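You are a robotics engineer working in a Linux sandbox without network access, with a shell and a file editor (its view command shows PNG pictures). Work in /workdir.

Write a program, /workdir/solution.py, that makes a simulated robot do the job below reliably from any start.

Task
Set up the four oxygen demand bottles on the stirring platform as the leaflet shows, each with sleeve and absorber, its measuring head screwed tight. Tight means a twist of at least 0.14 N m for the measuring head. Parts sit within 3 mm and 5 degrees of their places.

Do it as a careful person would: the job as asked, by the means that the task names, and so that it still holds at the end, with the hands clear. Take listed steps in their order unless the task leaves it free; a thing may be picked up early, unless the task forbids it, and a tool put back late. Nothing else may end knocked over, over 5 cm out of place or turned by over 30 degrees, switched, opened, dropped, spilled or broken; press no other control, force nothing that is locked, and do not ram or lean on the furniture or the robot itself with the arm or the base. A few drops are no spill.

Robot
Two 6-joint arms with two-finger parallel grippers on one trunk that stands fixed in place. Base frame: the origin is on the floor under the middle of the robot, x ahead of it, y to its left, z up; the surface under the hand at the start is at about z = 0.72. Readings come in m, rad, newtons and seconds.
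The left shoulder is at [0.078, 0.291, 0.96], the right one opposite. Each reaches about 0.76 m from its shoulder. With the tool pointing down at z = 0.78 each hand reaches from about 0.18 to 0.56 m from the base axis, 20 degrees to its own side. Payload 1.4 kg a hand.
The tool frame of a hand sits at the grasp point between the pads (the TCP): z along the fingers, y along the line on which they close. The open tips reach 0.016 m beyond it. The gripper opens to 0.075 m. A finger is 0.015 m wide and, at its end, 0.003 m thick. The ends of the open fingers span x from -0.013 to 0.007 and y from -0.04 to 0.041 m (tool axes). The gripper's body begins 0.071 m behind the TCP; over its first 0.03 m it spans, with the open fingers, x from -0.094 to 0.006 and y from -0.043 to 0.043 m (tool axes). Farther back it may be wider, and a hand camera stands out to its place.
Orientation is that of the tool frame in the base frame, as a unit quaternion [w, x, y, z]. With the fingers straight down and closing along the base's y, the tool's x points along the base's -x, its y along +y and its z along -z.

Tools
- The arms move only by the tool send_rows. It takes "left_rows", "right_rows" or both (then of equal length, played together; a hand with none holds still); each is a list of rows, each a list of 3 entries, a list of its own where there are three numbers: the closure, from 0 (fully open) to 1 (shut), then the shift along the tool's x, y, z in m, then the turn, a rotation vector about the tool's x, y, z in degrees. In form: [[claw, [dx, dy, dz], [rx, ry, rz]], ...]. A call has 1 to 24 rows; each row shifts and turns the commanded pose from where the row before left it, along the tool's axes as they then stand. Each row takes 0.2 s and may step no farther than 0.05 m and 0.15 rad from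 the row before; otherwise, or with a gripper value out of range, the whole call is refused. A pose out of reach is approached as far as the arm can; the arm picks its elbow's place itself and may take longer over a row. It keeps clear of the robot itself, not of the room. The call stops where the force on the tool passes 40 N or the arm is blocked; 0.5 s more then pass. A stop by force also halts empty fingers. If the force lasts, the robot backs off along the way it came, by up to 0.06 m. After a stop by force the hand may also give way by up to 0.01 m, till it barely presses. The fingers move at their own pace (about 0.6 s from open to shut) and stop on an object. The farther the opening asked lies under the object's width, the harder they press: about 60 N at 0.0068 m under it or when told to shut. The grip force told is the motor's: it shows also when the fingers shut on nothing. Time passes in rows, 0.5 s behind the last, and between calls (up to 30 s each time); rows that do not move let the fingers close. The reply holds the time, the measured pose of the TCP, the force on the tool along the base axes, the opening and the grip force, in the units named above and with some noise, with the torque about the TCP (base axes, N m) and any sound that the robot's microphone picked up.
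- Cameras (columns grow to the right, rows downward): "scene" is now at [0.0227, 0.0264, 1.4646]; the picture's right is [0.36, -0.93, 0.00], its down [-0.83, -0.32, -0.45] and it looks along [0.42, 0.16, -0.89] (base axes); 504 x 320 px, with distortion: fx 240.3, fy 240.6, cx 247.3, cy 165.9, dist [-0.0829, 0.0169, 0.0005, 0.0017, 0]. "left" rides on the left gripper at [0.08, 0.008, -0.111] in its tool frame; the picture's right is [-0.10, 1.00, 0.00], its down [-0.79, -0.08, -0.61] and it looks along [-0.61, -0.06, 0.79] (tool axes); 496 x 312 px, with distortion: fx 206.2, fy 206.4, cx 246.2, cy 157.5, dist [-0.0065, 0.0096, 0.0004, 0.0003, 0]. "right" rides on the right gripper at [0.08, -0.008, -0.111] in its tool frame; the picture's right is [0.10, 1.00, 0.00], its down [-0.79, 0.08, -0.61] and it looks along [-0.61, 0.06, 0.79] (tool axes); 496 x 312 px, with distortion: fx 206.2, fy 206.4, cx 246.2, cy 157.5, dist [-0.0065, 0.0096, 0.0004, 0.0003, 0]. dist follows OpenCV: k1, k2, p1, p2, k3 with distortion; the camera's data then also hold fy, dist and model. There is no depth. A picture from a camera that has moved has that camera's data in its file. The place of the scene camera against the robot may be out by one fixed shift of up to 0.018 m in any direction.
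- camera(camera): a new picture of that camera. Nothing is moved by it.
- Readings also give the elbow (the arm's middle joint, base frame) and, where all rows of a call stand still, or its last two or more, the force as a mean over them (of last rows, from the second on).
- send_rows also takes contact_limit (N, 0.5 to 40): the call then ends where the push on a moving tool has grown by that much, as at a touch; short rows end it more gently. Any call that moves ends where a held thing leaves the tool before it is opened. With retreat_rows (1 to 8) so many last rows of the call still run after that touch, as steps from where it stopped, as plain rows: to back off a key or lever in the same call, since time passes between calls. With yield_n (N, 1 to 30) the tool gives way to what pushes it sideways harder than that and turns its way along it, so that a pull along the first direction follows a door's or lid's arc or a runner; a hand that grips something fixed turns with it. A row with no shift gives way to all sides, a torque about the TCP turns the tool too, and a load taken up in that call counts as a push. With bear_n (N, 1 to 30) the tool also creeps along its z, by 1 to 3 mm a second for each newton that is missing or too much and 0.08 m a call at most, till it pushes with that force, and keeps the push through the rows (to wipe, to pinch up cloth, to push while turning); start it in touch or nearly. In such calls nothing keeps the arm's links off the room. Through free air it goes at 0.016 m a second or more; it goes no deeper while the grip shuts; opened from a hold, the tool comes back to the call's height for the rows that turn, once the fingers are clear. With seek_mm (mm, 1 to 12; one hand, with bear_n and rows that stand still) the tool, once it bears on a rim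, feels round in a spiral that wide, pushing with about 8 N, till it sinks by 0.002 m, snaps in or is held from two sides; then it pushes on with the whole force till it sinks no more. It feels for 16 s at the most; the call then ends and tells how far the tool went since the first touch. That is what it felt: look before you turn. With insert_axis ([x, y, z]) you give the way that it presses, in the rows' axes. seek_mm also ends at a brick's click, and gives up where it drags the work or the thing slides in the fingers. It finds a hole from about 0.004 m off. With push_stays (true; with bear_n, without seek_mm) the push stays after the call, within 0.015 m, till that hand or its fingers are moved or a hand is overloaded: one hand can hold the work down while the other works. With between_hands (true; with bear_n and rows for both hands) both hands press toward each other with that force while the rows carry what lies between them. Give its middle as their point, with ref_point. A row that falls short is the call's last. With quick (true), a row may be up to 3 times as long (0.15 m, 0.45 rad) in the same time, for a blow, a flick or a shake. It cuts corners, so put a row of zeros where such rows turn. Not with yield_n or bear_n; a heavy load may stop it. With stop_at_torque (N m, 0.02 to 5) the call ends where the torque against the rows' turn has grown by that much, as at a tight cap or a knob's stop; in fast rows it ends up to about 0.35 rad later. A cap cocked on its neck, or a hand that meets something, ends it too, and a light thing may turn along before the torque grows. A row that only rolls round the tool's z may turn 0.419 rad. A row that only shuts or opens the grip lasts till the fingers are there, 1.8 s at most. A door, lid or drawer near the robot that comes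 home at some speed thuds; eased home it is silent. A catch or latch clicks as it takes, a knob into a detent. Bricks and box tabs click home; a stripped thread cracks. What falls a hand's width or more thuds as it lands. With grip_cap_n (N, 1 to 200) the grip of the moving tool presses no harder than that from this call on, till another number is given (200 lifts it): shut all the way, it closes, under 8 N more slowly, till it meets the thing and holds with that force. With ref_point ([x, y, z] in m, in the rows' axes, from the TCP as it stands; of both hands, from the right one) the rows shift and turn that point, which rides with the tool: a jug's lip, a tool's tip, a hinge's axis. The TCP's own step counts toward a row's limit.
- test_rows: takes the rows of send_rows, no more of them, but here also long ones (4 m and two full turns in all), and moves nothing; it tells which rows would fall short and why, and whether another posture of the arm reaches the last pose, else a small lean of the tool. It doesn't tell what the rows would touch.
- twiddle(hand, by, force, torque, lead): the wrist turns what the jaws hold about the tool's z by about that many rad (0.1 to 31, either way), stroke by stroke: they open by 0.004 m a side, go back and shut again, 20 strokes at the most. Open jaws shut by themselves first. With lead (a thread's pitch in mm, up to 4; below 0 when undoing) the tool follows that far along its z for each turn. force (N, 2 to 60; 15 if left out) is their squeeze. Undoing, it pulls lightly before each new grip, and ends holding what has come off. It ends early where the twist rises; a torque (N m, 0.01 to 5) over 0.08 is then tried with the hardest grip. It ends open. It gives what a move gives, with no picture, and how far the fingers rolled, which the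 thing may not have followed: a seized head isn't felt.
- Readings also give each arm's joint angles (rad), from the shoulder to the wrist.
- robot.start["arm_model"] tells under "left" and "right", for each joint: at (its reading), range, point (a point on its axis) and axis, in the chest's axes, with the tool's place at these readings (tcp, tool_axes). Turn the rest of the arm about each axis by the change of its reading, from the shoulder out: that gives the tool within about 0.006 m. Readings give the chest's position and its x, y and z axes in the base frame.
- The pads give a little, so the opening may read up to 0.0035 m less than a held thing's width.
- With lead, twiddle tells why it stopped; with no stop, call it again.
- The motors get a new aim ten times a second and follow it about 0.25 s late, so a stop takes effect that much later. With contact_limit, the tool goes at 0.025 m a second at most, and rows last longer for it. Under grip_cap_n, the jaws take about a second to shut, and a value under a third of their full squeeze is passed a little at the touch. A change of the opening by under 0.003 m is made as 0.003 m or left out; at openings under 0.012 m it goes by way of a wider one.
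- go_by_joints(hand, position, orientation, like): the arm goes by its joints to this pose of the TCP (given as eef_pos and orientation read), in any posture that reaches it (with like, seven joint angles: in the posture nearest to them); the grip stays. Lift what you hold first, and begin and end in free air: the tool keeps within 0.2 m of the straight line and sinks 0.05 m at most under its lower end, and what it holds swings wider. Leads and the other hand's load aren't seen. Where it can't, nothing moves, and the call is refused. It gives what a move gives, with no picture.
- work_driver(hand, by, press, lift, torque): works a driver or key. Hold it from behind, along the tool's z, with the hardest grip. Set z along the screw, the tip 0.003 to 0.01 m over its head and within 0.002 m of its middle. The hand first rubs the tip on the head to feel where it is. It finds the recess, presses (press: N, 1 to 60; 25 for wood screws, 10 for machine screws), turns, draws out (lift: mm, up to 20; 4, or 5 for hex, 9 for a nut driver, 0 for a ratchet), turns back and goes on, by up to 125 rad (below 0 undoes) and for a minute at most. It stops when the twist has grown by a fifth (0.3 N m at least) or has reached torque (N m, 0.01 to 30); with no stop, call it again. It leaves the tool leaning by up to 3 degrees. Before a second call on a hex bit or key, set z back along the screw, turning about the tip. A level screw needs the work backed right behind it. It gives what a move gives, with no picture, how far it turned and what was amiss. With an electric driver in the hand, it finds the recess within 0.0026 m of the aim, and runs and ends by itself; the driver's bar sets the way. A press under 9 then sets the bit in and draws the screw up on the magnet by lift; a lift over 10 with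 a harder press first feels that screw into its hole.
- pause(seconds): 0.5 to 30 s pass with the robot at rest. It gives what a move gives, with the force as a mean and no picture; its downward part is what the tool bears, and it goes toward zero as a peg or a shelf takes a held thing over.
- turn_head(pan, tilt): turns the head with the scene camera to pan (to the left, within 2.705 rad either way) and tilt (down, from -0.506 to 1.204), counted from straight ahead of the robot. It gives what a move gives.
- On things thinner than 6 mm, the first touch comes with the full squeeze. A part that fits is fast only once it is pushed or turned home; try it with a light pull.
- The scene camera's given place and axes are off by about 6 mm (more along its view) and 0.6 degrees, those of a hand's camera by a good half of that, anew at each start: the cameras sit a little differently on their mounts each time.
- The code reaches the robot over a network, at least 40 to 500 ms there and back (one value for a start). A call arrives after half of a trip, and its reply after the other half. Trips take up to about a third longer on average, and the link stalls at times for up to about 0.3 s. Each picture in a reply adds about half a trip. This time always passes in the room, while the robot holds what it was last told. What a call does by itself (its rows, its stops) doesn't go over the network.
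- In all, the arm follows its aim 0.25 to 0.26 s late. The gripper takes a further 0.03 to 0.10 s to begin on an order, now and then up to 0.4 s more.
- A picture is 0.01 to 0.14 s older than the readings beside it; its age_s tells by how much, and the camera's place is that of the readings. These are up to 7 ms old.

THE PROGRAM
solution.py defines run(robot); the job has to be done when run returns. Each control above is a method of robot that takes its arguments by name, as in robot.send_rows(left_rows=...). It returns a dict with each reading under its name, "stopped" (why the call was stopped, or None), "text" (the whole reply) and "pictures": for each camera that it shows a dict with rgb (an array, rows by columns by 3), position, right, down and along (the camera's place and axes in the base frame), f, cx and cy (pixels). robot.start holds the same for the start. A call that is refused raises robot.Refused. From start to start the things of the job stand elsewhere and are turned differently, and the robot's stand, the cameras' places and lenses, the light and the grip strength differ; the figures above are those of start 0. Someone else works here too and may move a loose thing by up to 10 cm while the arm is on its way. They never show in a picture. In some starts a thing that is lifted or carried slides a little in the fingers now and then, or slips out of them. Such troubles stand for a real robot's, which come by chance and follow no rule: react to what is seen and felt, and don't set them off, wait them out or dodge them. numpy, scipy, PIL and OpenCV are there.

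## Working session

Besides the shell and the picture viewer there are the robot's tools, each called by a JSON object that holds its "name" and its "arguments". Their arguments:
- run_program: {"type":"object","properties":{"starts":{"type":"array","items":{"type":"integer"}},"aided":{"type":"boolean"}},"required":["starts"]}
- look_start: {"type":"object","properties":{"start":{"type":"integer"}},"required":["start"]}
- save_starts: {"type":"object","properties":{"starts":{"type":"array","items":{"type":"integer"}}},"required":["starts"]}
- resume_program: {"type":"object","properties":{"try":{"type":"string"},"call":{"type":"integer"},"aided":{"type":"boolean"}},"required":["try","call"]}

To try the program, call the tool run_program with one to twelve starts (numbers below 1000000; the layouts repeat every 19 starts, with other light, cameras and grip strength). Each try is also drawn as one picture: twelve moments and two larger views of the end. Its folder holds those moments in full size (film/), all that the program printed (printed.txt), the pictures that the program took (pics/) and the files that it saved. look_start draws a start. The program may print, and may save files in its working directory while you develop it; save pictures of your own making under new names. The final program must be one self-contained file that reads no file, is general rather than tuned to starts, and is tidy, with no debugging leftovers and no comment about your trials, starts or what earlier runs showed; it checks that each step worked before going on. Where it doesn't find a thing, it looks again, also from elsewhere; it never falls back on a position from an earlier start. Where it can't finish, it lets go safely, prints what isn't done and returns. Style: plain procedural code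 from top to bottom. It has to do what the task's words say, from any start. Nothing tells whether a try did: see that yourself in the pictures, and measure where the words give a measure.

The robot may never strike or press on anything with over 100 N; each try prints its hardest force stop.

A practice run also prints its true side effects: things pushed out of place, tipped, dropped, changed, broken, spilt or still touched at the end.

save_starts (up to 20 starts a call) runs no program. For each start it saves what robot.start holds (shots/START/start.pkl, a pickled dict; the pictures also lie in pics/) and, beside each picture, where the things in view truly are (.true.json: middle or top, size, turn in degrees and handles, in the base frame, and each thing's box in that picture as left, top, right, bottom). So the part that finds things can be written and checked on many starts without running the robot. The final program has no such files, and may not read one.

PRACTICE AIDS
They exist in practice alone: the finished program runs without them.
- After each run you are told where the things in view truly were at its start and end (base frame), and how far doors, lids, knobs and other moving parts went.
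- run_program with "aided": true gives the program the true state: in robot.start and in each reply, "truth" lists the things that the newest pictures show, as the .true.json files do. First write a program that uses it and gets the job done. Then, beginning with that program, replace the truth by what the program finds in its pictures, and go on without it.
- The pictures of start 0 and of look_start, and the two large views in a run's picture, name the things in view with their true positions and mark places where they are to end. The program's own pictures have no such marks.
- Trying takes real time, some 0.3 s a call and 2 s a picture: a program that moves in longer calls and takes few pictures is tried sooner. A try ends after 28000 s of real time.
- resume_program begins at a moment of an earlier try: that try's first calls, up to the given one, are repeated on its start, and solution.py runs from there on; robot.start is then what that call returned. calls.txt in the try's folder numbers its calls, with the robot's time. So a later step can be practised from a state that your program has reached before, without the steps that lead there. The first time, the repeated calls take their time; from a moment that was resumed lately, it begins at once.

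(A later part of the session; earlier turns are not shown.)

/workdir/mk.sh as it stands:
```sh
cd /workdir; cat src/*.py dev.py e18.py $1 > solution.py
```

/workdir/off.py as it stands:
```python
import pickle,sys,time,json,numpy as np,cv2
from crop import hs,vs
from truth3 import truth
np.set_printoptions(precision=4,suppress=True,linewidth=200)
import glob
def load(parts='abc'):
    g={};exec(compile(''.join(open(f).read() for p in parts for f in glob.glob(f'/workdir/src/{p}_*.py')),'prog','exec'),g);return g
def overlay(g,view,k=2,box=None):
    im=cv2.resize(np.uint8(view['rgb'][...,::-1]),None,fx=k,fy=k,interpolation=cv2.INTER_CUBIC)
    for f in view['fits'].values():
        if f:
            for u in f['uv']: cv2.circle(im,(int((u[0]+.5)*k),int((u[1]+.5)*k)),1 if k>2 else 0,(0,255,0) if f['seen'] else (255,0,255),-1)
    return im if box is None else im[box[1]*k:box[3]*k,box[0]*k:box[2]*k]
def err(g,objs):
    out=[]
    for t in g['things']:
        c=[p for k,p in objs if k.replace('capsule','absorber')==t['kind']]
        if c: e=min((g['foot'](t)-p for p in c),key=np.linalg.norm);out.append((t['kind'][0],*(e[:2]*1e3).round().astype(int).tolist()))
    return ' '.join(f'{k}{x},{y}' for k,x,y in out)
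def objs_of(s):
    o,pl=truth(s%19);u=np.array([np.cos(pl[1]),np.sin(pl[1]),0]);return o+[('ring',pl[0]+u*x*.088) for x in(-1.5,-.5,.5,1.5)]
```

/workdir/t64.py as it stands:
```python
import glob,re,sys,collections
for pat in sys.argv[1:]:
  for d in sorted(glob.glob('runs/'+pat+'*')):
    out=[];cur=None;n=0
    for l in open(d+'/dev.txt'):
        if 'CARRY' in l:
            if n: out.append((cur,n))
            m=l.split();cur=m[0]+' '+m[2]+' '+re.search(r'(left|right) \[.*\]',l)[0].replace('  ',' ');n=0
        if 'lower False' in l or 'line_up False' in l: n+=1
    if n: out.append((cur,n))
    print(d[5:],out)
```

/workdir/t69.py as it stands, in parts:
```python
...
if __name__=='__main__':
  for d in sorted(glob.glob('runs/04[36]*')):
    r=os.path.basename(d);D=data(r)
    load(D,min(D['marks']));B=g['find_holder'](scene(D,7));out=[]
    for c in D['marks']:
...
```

```bash
cd /workdir && sed -i "s/    load(D,min(D\['marks'\]));B=g\['find_holder'\](scene(D,7));out=\[\]/    if not D['marks']: continue\n&/; s/runs\/04\[36\]\*/runs\/046*/" t69.py && python3 t69.py
```

```text
046_start5719 0.2>0.2 0.1>0.1 0.3>0.3 0.1>0.1
046_start5720 0.1>0.1 0.7>0.7 0.1>0.1 0.1>0.1
046_start5721 0.2>0.3 0.2>0.2 0.1>0.1 0.1>0.1
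046_start5722 0.3>0.3 0.1>0.1 0.1>0.1 0.1>0.1
046_start5723 0.1>1.7 0.2>0.2 0.2>0.2 2.4>2.4
046_start5725 0.2>0.2 0.1>0.1 0.7>0.7 0.1>0.2
046_start5727 0.1>0.1 0.1>0.1 0.2>0.2 3.4>3.4
046_start5728
046_start5729 0.1>0.1 1.0>1.0 0.5>0.5 1.9>1.9
046_start5735 0.3>0.3 0.1>0.1 0.3>0.3 inf>inf! 1.9>1.9 3.4>3.4 0.1>0.1
046_start5736 1.9>1.9 0.1>0.1 0.2>0.2 0.2>0.2
046_start5737 1.4>2.4 0.1>0.1 1.5>1.5 2.9>2.9
[0.331  0.2465 0.7274] {'cost': np.float64(inf), 'hand': 'left', 'slant': np.float64(-3.07177948351002), 'end': array([0.6372, 0.1995, 0.8501]), 'take': np.float64(-2.0102108241236425), 'give': np.float64(-1.9875632717322624), 'least': np.float64(6.497180187585893), 'direct': np.False_}
{'cost': np.float64(6.585914248694814), 'hand': 'left', 'slant': np.float64(2.234021442552742), 'end': array([0.4525, 0.3867, 0.7259]), 'take': np.float64(-0.19506840204953949), 'give': np.float64(0.21728077622612085), 'frame': array([[-0.   ,  0.866,  0.5  ],
       [ 0.   ,  0.5  , -0.866],
       [-1.   , -0.   , -0.   ]])}
15.602631092071533
('left', 0.0, np.float64(-0.37327733169306826), np.float64(0.5397634555095601), (array([0.5302, 0.4683, 0.7398]), array([[-0.8077, -0.337 ,  0.4839],
       [-0.2891,  0.9415,  0.1732],
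       [-0.5139,  0.    , -0.8578]])))
22.254456996917725
```

```bash
cd /workdir && sh mk.sh && time python3 sim.py 3 2>&1 | tail -8 | cut -c1-300
```

```text
== 3
Not done: the head at [0.52 0.18] is not known to be tight; the head at [0.52 0.18] is no longer seen on its bottle; the head at [ 0.52 -0.08] is not known to be tight; the head at [ 0.52 -0.08] is no longer seen on its bottle; the head at [0.52 0.01] is not known to be tight; the head at [0.52 0.09
calls 1170 cpu 69
4 3 4 0 {'thing': (-0.019, 912), 'body': (0.025, 867), 'table': (0.022, 525), 'arm': (0.015, 1101)} 1534
real	1m8.317s
user	1m6.355s
sys	0m2.847s
```

{"name": "run_program", "arguments": {"starts": [5720,5721,5728,5739,5740,5747,5750,5758,5759,5766], "aided": true}}

```text
start 5720: the program ran to its end; ended at 2113 s after 1199 calls; force stops 0; side effects: none; picture: runs/047_start5720/film.png
truly, at the start (base frame, m): stirring platform middle [0.452, 0.236, 0.741], turned -96.0 degrees; oxygen demand bottle middle [0.588, 0.207, 0.782], turned 88.0 degrees; rubber sleeve middle [0.247, 0.451, 0.743], turned 159.0 degrees; absorber capsule middle [0.324, 0.146, 0.752], turned -90.0 degrees; oxygen demand bottle middle [0.507, 0.679, 0.782], turned 178.0 degrees; rubber sleeve middle [0.332, 0.608, 0.743], turned -163.0 degrees; absorber capsule middle [0.324, 0.104, 0.752], turned -90.0 degrees; oxygen demand bottle middle [0.435, 0.584, 0.782], turned 16.0 degrees; rubber sleeve middle [0.486, 0.512, 0.743], turned 64.0 degrees; absorber capsule middle [0.323, 0.062, 0.752], turned -90.0 degrees; oxygen demand bottle middle [0.577, 0.543, 0.782], turned -159.0 degrees; rubber sleeve middle [0.323, 0.547, 0.743], turned -12.0 degrees; absorber capsule middle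 [0.323, 0.02, 0.752], turned -90.0 degrees; measuring head middle [0.597, -0.028, 0.747], turned 31.0 degrees; measuring head middle [0.468, -0.037, 0.747], turned -41.0 degrees; measuring head middle [0.489, -0.197, 0.747], turned -15.0 degrees
truly, at the end (base frame, m): stirring platform middle [0.452, 0.236, 0.741], turned -96.0 degrees; oxygen demand bottle middle [0.44, 0.105, 0.81], turned -64.0 degrees; oxygen demand bottle middle [0.457, 0.28, 0.81], turned 121.0 degrees; oxygen demand bottle middle [0.465, 0.367, 0.81], turned 47.0 degrees; oxygen demand bottle middle [0.449, 0.191, 0.81], turned -8.0 degrees; measuring head middle [0.449, 0.191, 0.886], turned -60.0 degrees; measuring head middle [0.457, 0.28, 0.886], turned 44.0 degrees; measuring head middle [0.44, 0.105, 0.886], turned -107.0 degrees; measuring head middle [0.465, 0.367, 0.886], turned -86.0 degrees; sleeve holder middle [0.318, 0.35, 0.731], turned -90.0 degrees
recover b15 164; search ['bottle'] 169; Done: four bottles set up, with their heads tight.
calls 1199 cpu 52

start 5721: the program ran to its end; ended at 2841 s after 1658 calls; force stops 0; side effects: none; picture: runs/047_start5721/film.png
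truly, at the start (base frame, m): stirring platform middle [0.613, 0.06, 0.741], turned -105.0 degrees; oxygen demand bottle middle [0.356, 0.366, 0.782], turned -92.0 degrees; rubber sleeve middle [0.699, 0.316, 0.743], turned -42.0 degrees; absorber capsule middle [0.459, 0.005, 0.752], turned -120.0 degrees; oxygen demand bottle middle [0.742, 0.401, 0.782], turned 26.0 degrees; rubber sleeve middle [0.567, 0.334, 0.743], turned 141.0 degrees; absorber capsule middle [0.438, -0.031, 0.752], turned -120.0 degrees; oxygen demand bottle middle [0.443, 0.517, 0.782], turned 34.0 degrees; rubber sleeve middle [0.444, 0.403, 0.743], turned 122.0 degrees; absorber capsule middle [0.416, -0.067, 0.752], turned -120.0 degrees; oxygen demand bottle middle [0.779, 0.504, 0.782], turned -79.0 degrees; rubber sleeve middle [0.477, 0.071, 0.743], turned -2.0 degrees; absorber capsule middle [0.395, -0.104, 0.752], turned -120.0 degrees; measuring head middle [0.54, -0.211, 0.747], turned 61.0 degrees; measuring head middle [0.719, -0.226, 0.747], turned -2.0 degrees; measuring head middle [0.418, -0.24, 0.747], turned 163.0 degrees
truly, at the end (base frame, m): stirring platform middle [0.613, 0.06, 0.741], turned -105.0 degrees; oxygen demand bottle middle [0.602, 0.017, 0.81], turned 65.0 degrees; oxygen demand bottle middle [0.624, 0.101, 0.81], turned -108.0 degrees; oxygen demand bottle middle [0.581, -0.067, 0.81], turned -82.0 degrees; oxygen demand bottle middle [0.646, 0.187, 0.81], turned 159.0 degrees; measuring head middle [0.624, 0.101, 0.886], turned 80.0 degrees; measuring head middle [0.602, 0.017, 0.886], turned -67.0 degrees; measuring head middle [0.646, 0.187, 0.886], turned 118.0 degrees; measuring head middle [0.581, -0.067, 0.886], turned -42.0 degrees
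recover b15 197; recover s8 323; search ['sleeve'] 334; Done: four bottles set up, with their heads tight.
calls 1658 cpu 64

start 5728: the program ran to its end; ended at 2634 s after 1539 calls; force stops 0; side effects: none; picture: runs/047_start5728/film.png
truly, at the start (base frame, m): stirring platform middle [0.62, 0.016, 0.741], turned -90.0 degrees; oxygen demand bottle middle [0.598, 0.288, 0.782], turned 90.0 degrees; rubber sleeve middle [0.612, 0.511, 0.743], turned 19.0 degrees; absorber capsule middle [0.468, 0.015, 0.752], turned -122.0 degrees; oxygen demand bottle middle [0.739, 0.485, 0.782], turned 141.0 degrees; rubber sleeve middle [0.36, 0.322, 0.743], turned -94.0 degrees; absorber capsule middle [0.446, -0.021, 0.752], turned -122.0 degrees; oxygen demand bottle middle [0.535, 0.438, 0.782], turned 57.0 degrees; rubber sleeve middle [0.491, 0.198, 0.743], turned -114.0 degrees; absorber capsule middle [0.424, -0.056, 0.752], turned -122.0 degrees; oxygen demand bottle middle [0.403, 0.455, 0.782], turned -128.0 degrees; rubber sleeve middle [0.347, 0.105, 0.743], turned -17.0 degrees; absorber capsule middle [0.401, -0.092, 0.752], turned -122.0 degrees; measuring head middle [0.753, -0.347, 0.747], turned -35.0 degrees; measuring head middle [0.396, -0.164, 0.747], turned 170.0 degrees; measuring head middle [0.632, -0.316, 0.747], turned -176.0 degrees
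truly, at the end (base frame, m): stirring platform middle [0.62, 0.016, 0.741], turned -90.0 degrees; oxygen demand bottle middle [0.621, -0.029, 0.81], turned -13.0 degrees; oxygen demand bottle middle [0.621, -0.116, 0.81], turned -1.0 degrees; oxygen demand bottle middle [0.618, 0.148, 0.81], turned -86.0 degrees; oxygen demand bottle middle [0.618, 0.059, 0.81], turned 68.0 degrees; measuring head middle [0.618, 0.059, 0.886], turned -98.0 degrees; measuring head middle [0.618, 0.148, 0.886], turned 137.0 degrees; measuring head middle [0.621, -0.116, 0.886], turned 153.0 degrees; measuring head middle [0.621, -0.029, 0.886], turned 2.0 degrees
Done: four bottles set up, with their heads tight.
calls 1539 cpu 59

start 5739: the program ran to its end; ended at 2377 s after 1221 calls; force stops 0; side effects: none; picture: runs/047_start5739/film.png
truly, at the start (base frame, m): stirring platform middle [0.452, 0.237, 0.741], turned -96.0 degrees; oxygen demand bottle middle [0.588, 0.207, 0.782], turned 88.0 degrees; rubber sleeve middle [0.247, 0.451, 0.743], turned 159.0 degrees; absorber capsule middle [0.324, 0.146, 0.752], turned -90.0 degrees; oxygen demand bottle middle [0.507, 0.68, 0.782], turned 178.0 degrees; rubber sleeve middle [0.332, 0.608, 0.743], turned -163.0 degrees; absorber capsule middle [0.324, 0.104, 0.752], turned -90.0 degrees; oxygen demand bottle middle [0.435, 0.585, 0.782], turned 16.0 degrees; rubber sleeve middle [0.485, 0.512, 0.743], turned 64.0 degrees; absorber capsule middle [0.323, 0.062, 0.752], turned -90.0 degrees; oxygen demand bottle middle [0.576, 0.543, 0.782], turned -159.0 degrees; rubber sleeve middle [0.323, 0.547, 0.743], turned -12.0 degrees; absorber capsule middle [0.323, 0.02, 0.752], turned -90.0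 degrees; measuring head middle [0.597, -0.028, 0.747], turned 31.0 degrees; measuring head middle [0.468, -0.037, 0.747], turned -41.0 degrees; measuring head middle [0.332, -0.102, 0.747], turned -168.0 degrees
truly, at the end (base frame, m): stirring platform middle [0.452, 0.237, 0.741], turned -96.0 degrees; oxygen demand bottle middle [0.44, 0.105, 0.81], turned -14.0 degrees; oxygen demand bottle middle [0.456, 0.281, 0.81], turned 116.0 degrees; oxygen demand bottle middle [0.464, 0.368, 0.81], turned 25.0 degrees; oxygen demand bottle middle [0.448, 0.192, 0.81], turned -8.0 degrees; measuring head middle [0.448, 0.192, 0.886], turned -62.0 degrees; measuring head middle [0.456, 0.281, 0.886], turned 40.0 degrees; measuring head middle [0.44, 0.105, 0.886], turned -51.0 degrees; measuring head middle [0.464, 0.368, 0.886], turned -88.0 degrees; sleeve holder middle [0.318, 0.35, 0.731], turned -90.0 degrees
Done: four bottles set up, with their heads tight.
calls 1221 cpu 51

start 5740: the program ran to its end; ended at 2456 s after 1546 calls; force stops 0; side effects: none; picture: runs/047_start5740/film.png
truly, at the start (base frame, m): stirring platform middle [0.613, 0.06, 0.741], turned -105.0 degrees; oxygen demand bottle middle [0.356, 0.366, 0.782], turned -92.0 degrees; rubber sleeve middle [0.699, 0.316, 0.743], turned -42.0 degrees; absorber capsule middle [0.459, 0.005, 0.752], turned -120.0 degrees; oxygen demand bottle middle [0.742, 0.401, 0.782], turned 26.0 degrees; rubber sleeve middle [0.567, 0.334, 0.743], turned 141.0 degrees; absorber capsule middle [0.438, -0.031, 0.752], turned -120.0 degrees; oxygen demand bottle middle [0.443, 0.517, 0.782], turned 34.0 degrees; rubber sleeve middle [0.444, 0.403, 0.743], turned 122.0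 degrees; absorber capsule middle [0.416, -0.067, 0.752], turned -120.0 degrees; oxygen demand bottle middle [0.779, 0.504, 0.782], turned -79.0 degrees; rubber sleeve middle [0.477, 0.071, 0.743], turned -2.0 degrees; absorber capsule middle [0.395, -0.104, 0.752], turned -120.0 degrees; measuring head middle [0.54, -0.211, 0.747], turned 61.0 degrees; measuring head middle [0.719, -0.226, 0.747], turned -2.0 degrees; measuring head middle [0.418, -0.24, 0.747], turned 163.0 degrees
truly, at the end (base frame, m): stirring platform middle [0.613, 0.06, 0.741], turned -105.0 degrees; oxygen demand bottle middle [0.601, 0.017, 0.81], turned 68.0 degrees; oxygen demand bottle middle [0.624, 0.102, 0.81], turned -96.0 degrees; oxygen demand bottle middle [0.58, -0.067, 0.81], turned -73.0 degrees; oxygen demand bottle middle [0.645, 0.187, 0.81], turned 141.0 degrees; measuring head middle [0.624, 0.102, 0.886], turned 37.0 degrees; measuring head middle [0.601, 0.017, 0.886], turned -52.0 degrees; measuring head middle [0.645, 0.187, 0.886], turned 120.0 degrees; measuring head middle [0.58, -0.067, 0.886], turned -30.0 degrees
recover h7 833; search ['head'] 848; Done: four bottles set up, with their heads tight.
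calls 1546 cpu 62

start 5747: the program ran to its end; ended at 2308 s after 1428 calls; force stops 0; side effects: none; picture: runs/047_start5747/film.png
truly, at the start (base frame, m): stirring platform middle [0.62, 0.016, 0.741], turned -90.0 degrees; oxygen demand bottle middle [0.598, 0.288, 0.782], turned 90.0 degrees; rubber sleeve middle [0.612, 0.511, 0.743], turned 19.0 degrees; absorber capsule middle [0.468, 0.015, 0.752], turned -122.0 degrees; oxygen demand bottle middle [0.739, 0.485, 0.782], turned 141.0 degrees; rubber sleeve middle [0.36, 0.322, 0.743], turned -94.0 degrees; absorber capsule middle [0.446, -0.021, 0.752], turned -122.0 degrees; oxygen demand bottle middle [0.535, 0.438, 0.782], turned 57.0 degrees; rubber sleeve middle [0.491, 0.198, 0.743], turned -114.0 degrees; absorber capsule middle [0.424, -0.056, 0.752], turned -122.0 degrees; oxygen demand bottle middle [0.403, 0.455, 0.782], turned -128.0 degrees; rubber sleeve middle [0.347, 0.105, 0.743], turned -17.0 degrees; absorber capsule middle [0.401, -0.092, 0.752], turned -122.0 degrees; measuring head middle [0.753, -0.347, 0.747], turned -35.0 degrees; measuring head middle [0.396, -0.164, 0.747], turned 170.0 degrees; measuring head middle [0.632, -0.316, 0.747], turned -176.0 degrees
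truly, at the end (base frame, m): stirring platform middle [0.62, 0.016, 0.741], turned -90.0 degrees; oxygen demand bottle middle [0.621, -0.028, 0.81], turned -38.0 degrees; oxygen demand bottle middle [0.621, -0.117, 0.81], turned -3.0 degrees; oxygen demand bottle middle [0.618, 0.147, 0.81], turned -87.0 degrees; oxygen demand bottle middle [0.62, 0.059, 0.81], turned 98.0 degrees; measuring head middle [0.62, 0.059, 0.886], turned -69.0 degrees; measuring head middle [0.618, 0.147, 0.886], turned 137.0 degrees; measuring head middle [0.621, -0.117, 0.886], turned 153.0 degrees; measuring head middle [0.621, -0.028, 0.886], turned -25.0 degrees
Done: four bottles set up, with their heads tight.
calls 1428 cpu 61

start 5750: the program ran to its end; ended at 2055 s after 1221 calls; force stops 0; side effects: none; picture: runs/047_start5750/film.png
truly, at the start (base frame, m): stirring platform middle [0.486, 0.203, 0.741], turned -90.0 degrees; oxygen demand bottle middle [0.674, 0.5, 0.782], turned -40.0 degrees; rubber sleeve middle [0.56, 0.492, 0.743], turned 177.0 degrees; absorber capsule middle [0.279, 0.128, 0.752], turned -89.0 degrees; oxygen demand bottle middle [0.43, 0.721, 0.782], turned 143.0 degrees; rubber sleeve middle [0.592, 0.216, 0.743], turned -29.0 degrees; absorber capsule middle [0.279, 0.086, 0.752], turned -89.0 degrees; oxygen demand bottle middle [0.41, 0.621, 0.782], turned 106.0 degrees; rubber sleeve middle [0.335, 0.597, 0.743], turned 102.0 degrees; absorber capsule middle [0.28, 0.044, 0.752], turned -89.0 degrees; oxygen demand bottle middle [0.451, 0.5, 0.782], turned -19.0 degrees; rubber sleeve middle [0.375, 0.377, 0.743], turned -28.0 degrees; absorber capsule middle [0.281, 0.002, 0.752], turned -89.0 degrees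; measuring head middle [0.348, -0.144, 0.747], turned 47.0 degrees; measuring head middle [0.376, 0.056, 0.747], turned -48.0 degrees; measuring head middle [0.61, -0.184, 0.747], turned 167.0 degrees
truly, at the end (base frame, m): stirring platform middle [0.486, 0.203, 0.741], turned -90.0 degrees; oxygen demand bottle middle [0.487, 0.158, 0.81], turned 120.0 degrees; oxygen demand bottle middle [0.486, 0.246, 0.81], turned -75.0 degrees; oxygen demand bottle middle [0.485, 0.334, 0.81], turned -13.0 degrees; oxygen demand bottle middle [0.488, 0.071, 0.81], turned 158.0 degrees; measuring head middle [0.486, 0.246, 0.886], turned -59.0 degrees; measuring head middle [0.488, 0.071, 0.886], turned -151.0 degrees; measuring head middle [0.487, 0.158, 0.886], turned 78.0 degrees; measuring head middle [0.485, 0.334, 0.886], turned -58.0 degrees; sleeve holder middle [0.318, 0.35, 0.731], turned -90.0 degrees
Done: four bottles set up, with their heads tight.
calls 1221 cpu 51

start 5758: the program ran to its end; ended at 2133 s after 1365 calls; force stops 0; side effects: none; picture: runs/047_start5758/film.png
truly, at the start (base frame, m): stirring platform middle [0.452, 0.237, 0.741], turned -96.0 degrees; oxygen demand bottle middle [0.588, 0.207, 0.782], turned 88.0 degrees; rubber sleeve middle [0.247, 0.451, 0.743], turned 159.0 degrees; absorber capsule middle [0.324, 0.146, 0.752], turned -90.0 degrees; oxygen demand bottle middle [0.507, 0.68, 0.782], turned 178.0 degrees; rubber sleeve middle [0.332, 0.608, 0.743], turned -163.0 degrees; absorber capsule middle [0.324, 0.104, 0.752], turned -90.0 degrees; oxygen demand bottle middle [0.435, 0.585, 0.782], turned 16.0 degrees; rubber sleeve middle [0.485, 0.512, 0.743], turned 64.0 degrees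; absorber capsule middle [0.323, 0.062, 0.752], turned -90.0 degrees; oxygen demand bottle middle [0.576, 0.543, 0.782], turned -159.0 degrees; rubber sleeve middle [0.323, 0.547, 0.743], turned -12.0 degrees; absorber capsule middle [0.323, 0.02, 0.752], turned -90.0 degrees; measuring head middle [0.597, -0.028, 0.747], turned 31.0 degrees; measuring head middle [0.468, -0.037, 0.747], turned -41.0 degrees; measuring head middle [0.489, -0.196, 0.747], turned -15.0 degrees
truly, at the end (base frame, m): stirring platform middle [0.452, 0.237, 0.741], turned -96.0 degrees; oxygen demand bottle middle [0.44, 0.104, 0.81], turned -57.0 degrees; oxygen demand bottle middle [0.457, 0.281, 0.81], turned 118.0 degrees; oxygen demand bottle middle [0.464, 0.368, 0.81], turned 33.0 degrees; oxygen demand bottle middle [0.448, 0.192, 0.81], turned -11.0 degrees; measuring head middle [0.448, 0.192, 0.886], turned -66.0 degrees; measuring head middle [0.457, 0.281, 0.886], turned 42.0 degrees; measuring head middle [0.44, 0.104, 0.886], turned -111.0 degrees; measuring head middle [0.464, 0.368, 0.886], turned -89.0 degrees; sleeve holder middle [0.318, 0.35, 0.731], turned -90.0 degrees
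Done: four bottles set up, with their heads tight.
calls 1365 cpu 53

start 5759: the program ran to its end; ended at 2625 s after 1523 calls; force stops 0; side effects: none; picture: runs/047_start5759/film.png
truly, at the start (base frame, m): stirring platform middle [0.613, 0.06, 0.741], turned -105.0 degrees; oxygen demand bottle middle [0.356, 0.366, 0.782], turned -92.0 degrees; rubber sleeve middle [0.699, 0.316, 0.743], turned -42.0 degrees; absorber capsule middle [0.459, 0.005, 0.752], turned -120.0 degrees; oxygen demand bottle middle [0.742, 0.401, 0.782], turned 26.0 degrees; rubber sleeve middle [0.567, 0.334, 0.743], turned 141.0 degrees; absorber capsule middle [0.438, -0.031, 0.752], turned -120.0 degrees; oxygen demand bottle middle [0.443, 0.517, 0.782], turned 34.0 degrees; rubber sleeve middle [0.444, 0.403, 0.743], turned 122.0 degrees; absorber capsule middle [0.416, -0.067, 0.752], turned -120.0 degrees; oxygen demand bottle middle [0.779, 0.504, 0.782], turned -79.0 degrees; rubber sleeve middle [0.477, 0.071, 0.743], turned -2.0 degrees; absorber capsule middle [0.395, -0.104, 0.752], turned -120.0 degrees; measuring head middle [0.54, -0.211, 0.747], turned 61.0 degrees; measuring head middle [0.719, -0.226, 0.747], turned -2.0 degrees; measuring head middle [0.418, -0.24, 0.747], turned 163.0 degrees
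truly, at the end (base frame, m): stirring platform middle [0.613, 0.06, 0.741], turned -105.0 degrees; oxygen demand bottle middle [0.602, 0.017, 0.81], turned 60.0 degrees; oxygen demand bottle middle [0.624, 0.101, 0.81], turned -127.0 degrees; oxygen demand bottle middle [0.581, -0.068, 0.81], turned -79.0 degrees; oxygen demand bottle middle [0.645, 0.188, 0.81], turned 144.0 degrees; measuring head middle [0.624, 0.101, 0.886], turned 43.0 degrees; measuring head middle [0.602, 0.017, 0.886], turned -58.0 degrees; measuring head middle [0.645, 0.188, 0.886], turned 131.0 degrees; measuring head middle [0.581, -0.068, 0.886], turned -27.0 degrees
recover s8 239; search ['sleeve'] 256; Done: four bottles set up, with their heads tight.
calls 1523 cpu 62

start 5766: the program ran to its end; ended at 2707 s after 1512 calls; force stops 0; side effects: none; picture: runs/047_start5766/film.png
truly, at the start (base frame, m): stirring platform middle [0.62, 0.016, 0.741], turned -90.0 degrees; oxygen demand bottle middle [0.598, 0.288, 0.782], turned 90.0 degrees; rubber sleeve middle [0.611, 0.511, 0.743], turned 19.0 degrees; absorber capsule middle [0.468, 0.015, 0.752], turned -122.0 degrees; oxygen demand bottle middle [0.739, 0.485, 0.782], turned 141.0 degrees; rubber sleeve middle [0.36, 0.322, 0.743], turned -94.0 degrees; absorber capsule middle [0.446, -0.021, 0.752], turned -122.0 degrees; oxygen demand bottle middle [0.535, 0.438, 0.782], turned 57.0 degrees; rubber sleeve middle [0.491, 0.198, 0.743], turned -114.0 degrees; absorber capsule middle [0.424, -0.056, 0.752], turned -122.0 degrees; oxygen demand bottle middle [0.403, 0.455, 0.782], turned -128.0 degrees; rubber sleeve middle [0.347, 0.105, 0.743], turned -17.0 degrees; absorber capsule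 middle [0.401, -0.092, 0.752], turned -122.0 degrees; measuring head middle [0.753, -0.346, 0.747], turned -35.0 degrees; measuring head middle [0.396, -0.164, 0.747], turned 171.0 degrees; measuring head middle [0.632, -0.316, 0.747], turned -176.0 degrees
truly, at the end (base frame, m): stirring platform middle [0.62, 0.016, 0.741], turned -90.0 degrees; oxygen demand bottle middle [0.621, -0.028, 0.81], turned -34.0 degrees; oxygen demand bottle middle [0.621, -0.117, 0.81], turned 6.0 degrees; oxygen demand bottle middle [0.618, 0.148, 0.81], turned -86.0 degrees; oxygen demand bottle middle [0.619, 0.059, 0.81], turned 83.0 degrees; measuring head middle [0.619, 0.059, 0.886], turned -91.0 degrees; measuring head middle [0.618, 0.148, 0.886], turned 136.0 degrees; measuring head middle [0.621, -0.117, 0.886], turned 150.0 degrees; measuring head middle [0.621, -0.028, 0.886], turned -17.0 degrees
Done: four bottles set up, with their heads tight.
calls 1512 cpu 59
```

```bash
cd /workdir && ls && wc -l src/*.py && awk 'length>100' src/*.py | wc -l && python3 t64.py 047 | tail -30
```

```text
ba.pkl
calls.py
crop.py
crop2.py
dev.py
dev.txt
dist.py
e1.py
e10.py
e11.py
e12.py
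e13.py
e14.py
e15.py
e16.py
e17.py
e18.py
e19.py
e2.py
e20.py
e21.py
e22.py
e23.py
e24.py
e25.py
e3.py
e4.py
e5.py
e6.py
e7.py
e8.py
e9.py
ed.py
extra.json
fall
fallen_028_start2005_296.pkl
fallen_030_start2008_1060.pkl
fallen_030_start2016_1240.pkl
fallen_034_start2008_112.pkl
fallen_034_start2016_670.pkl
fallen_034_start2019_510.pkl
finger.pkl
fl.py
geo.py
kin.py
lay.py
lg.sh
lib0.py
lib1.py
lib2.py
mk.sh
mkres.sh
off.py
p1.py
p2.py
p3.py
p4.py
p5.py
p6.py
p7.py
p8.py
p9.py
pics
reg.pkl
replay.py
res.py
runs
shots
show.py
sim.py
solution.py
src
src_034
src_046
st.py
start0
t1.py
t10.py
t11.py
t12.py
t13.py
t14.py
t15.py
t16.py
t17.py
t18.py
t19.py
t2.py
t20.py
t21.py
t22.py
t23.py
t24.py
t25.py
t26.py
t27.py
t28.py
t29.py
t3.py
t30.py
t31.py
t32.py
t33.py
t34.py
t35.py
t36.py
t37.py
t38.py
t39.py
t4.py
t40.py
t41.py
t42.py
t43.log
t43.py
t44.py
t45.py
t46.py
t47.py
t48.py
t49.py
t5.py
t50.py
t51.py
t52.py
t53.py
t54.py
t55.py
t56.py
t57.log
t57.py
t58.py
t59.py
t6.py
t60.py
t61.py
t62.py
t63.py
t64.py
t65.py
t66.py
t67.py
t68.py
t69.py
t7.py
t8.py
t9.py
tape.py
tr.py
truth3.py
v
vis0.py
   242 src/a_head.py
   160 src/b_belief.py
   695 src/c_vision.py
   229 src/d_motion.py
   313 src/e_plan.py
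   135 src/f_survey.py
   397 src/g_handle.py
    49 src/h_run.py
  2220 total
53
047_start5720 []
047_start5721 [('#197 b15 left [ 72.  9. -34.]', 1), ('#361 s11 left [ 40.  5. -27.]', 1)]
047_start5728 [('#27 b14 left [ 64. 23. -37.]', 2)]
047_start5739 []
047_start5740 [('#27 b13 left [ 44. 22. -35.]', 1), ('#191 b15 left [ 72. 16. -42.]', 1), ('#1112 h5 right [48. 7. 39.]', 3)]
047_start5747 [('#69 b9 left [ 52. -2. -47.]', 1), ('#987 h5 right [48. 40. 42.]', 1)]
047_start5750 []
047_start5758 [('#402 a17 left [ 24. -59. -3.]', 1)]
047_start5759 [('#159 b15 left [ 72. 16. -43.]', 1), ('#1298 h6 right [ 40. -11. 48.]', 1)]
047_start5766 [('#27 b14 left [ 68. 16. -36.]', 2), ('#129 b11 left [ 52. -1. -38.]', 2)]
```

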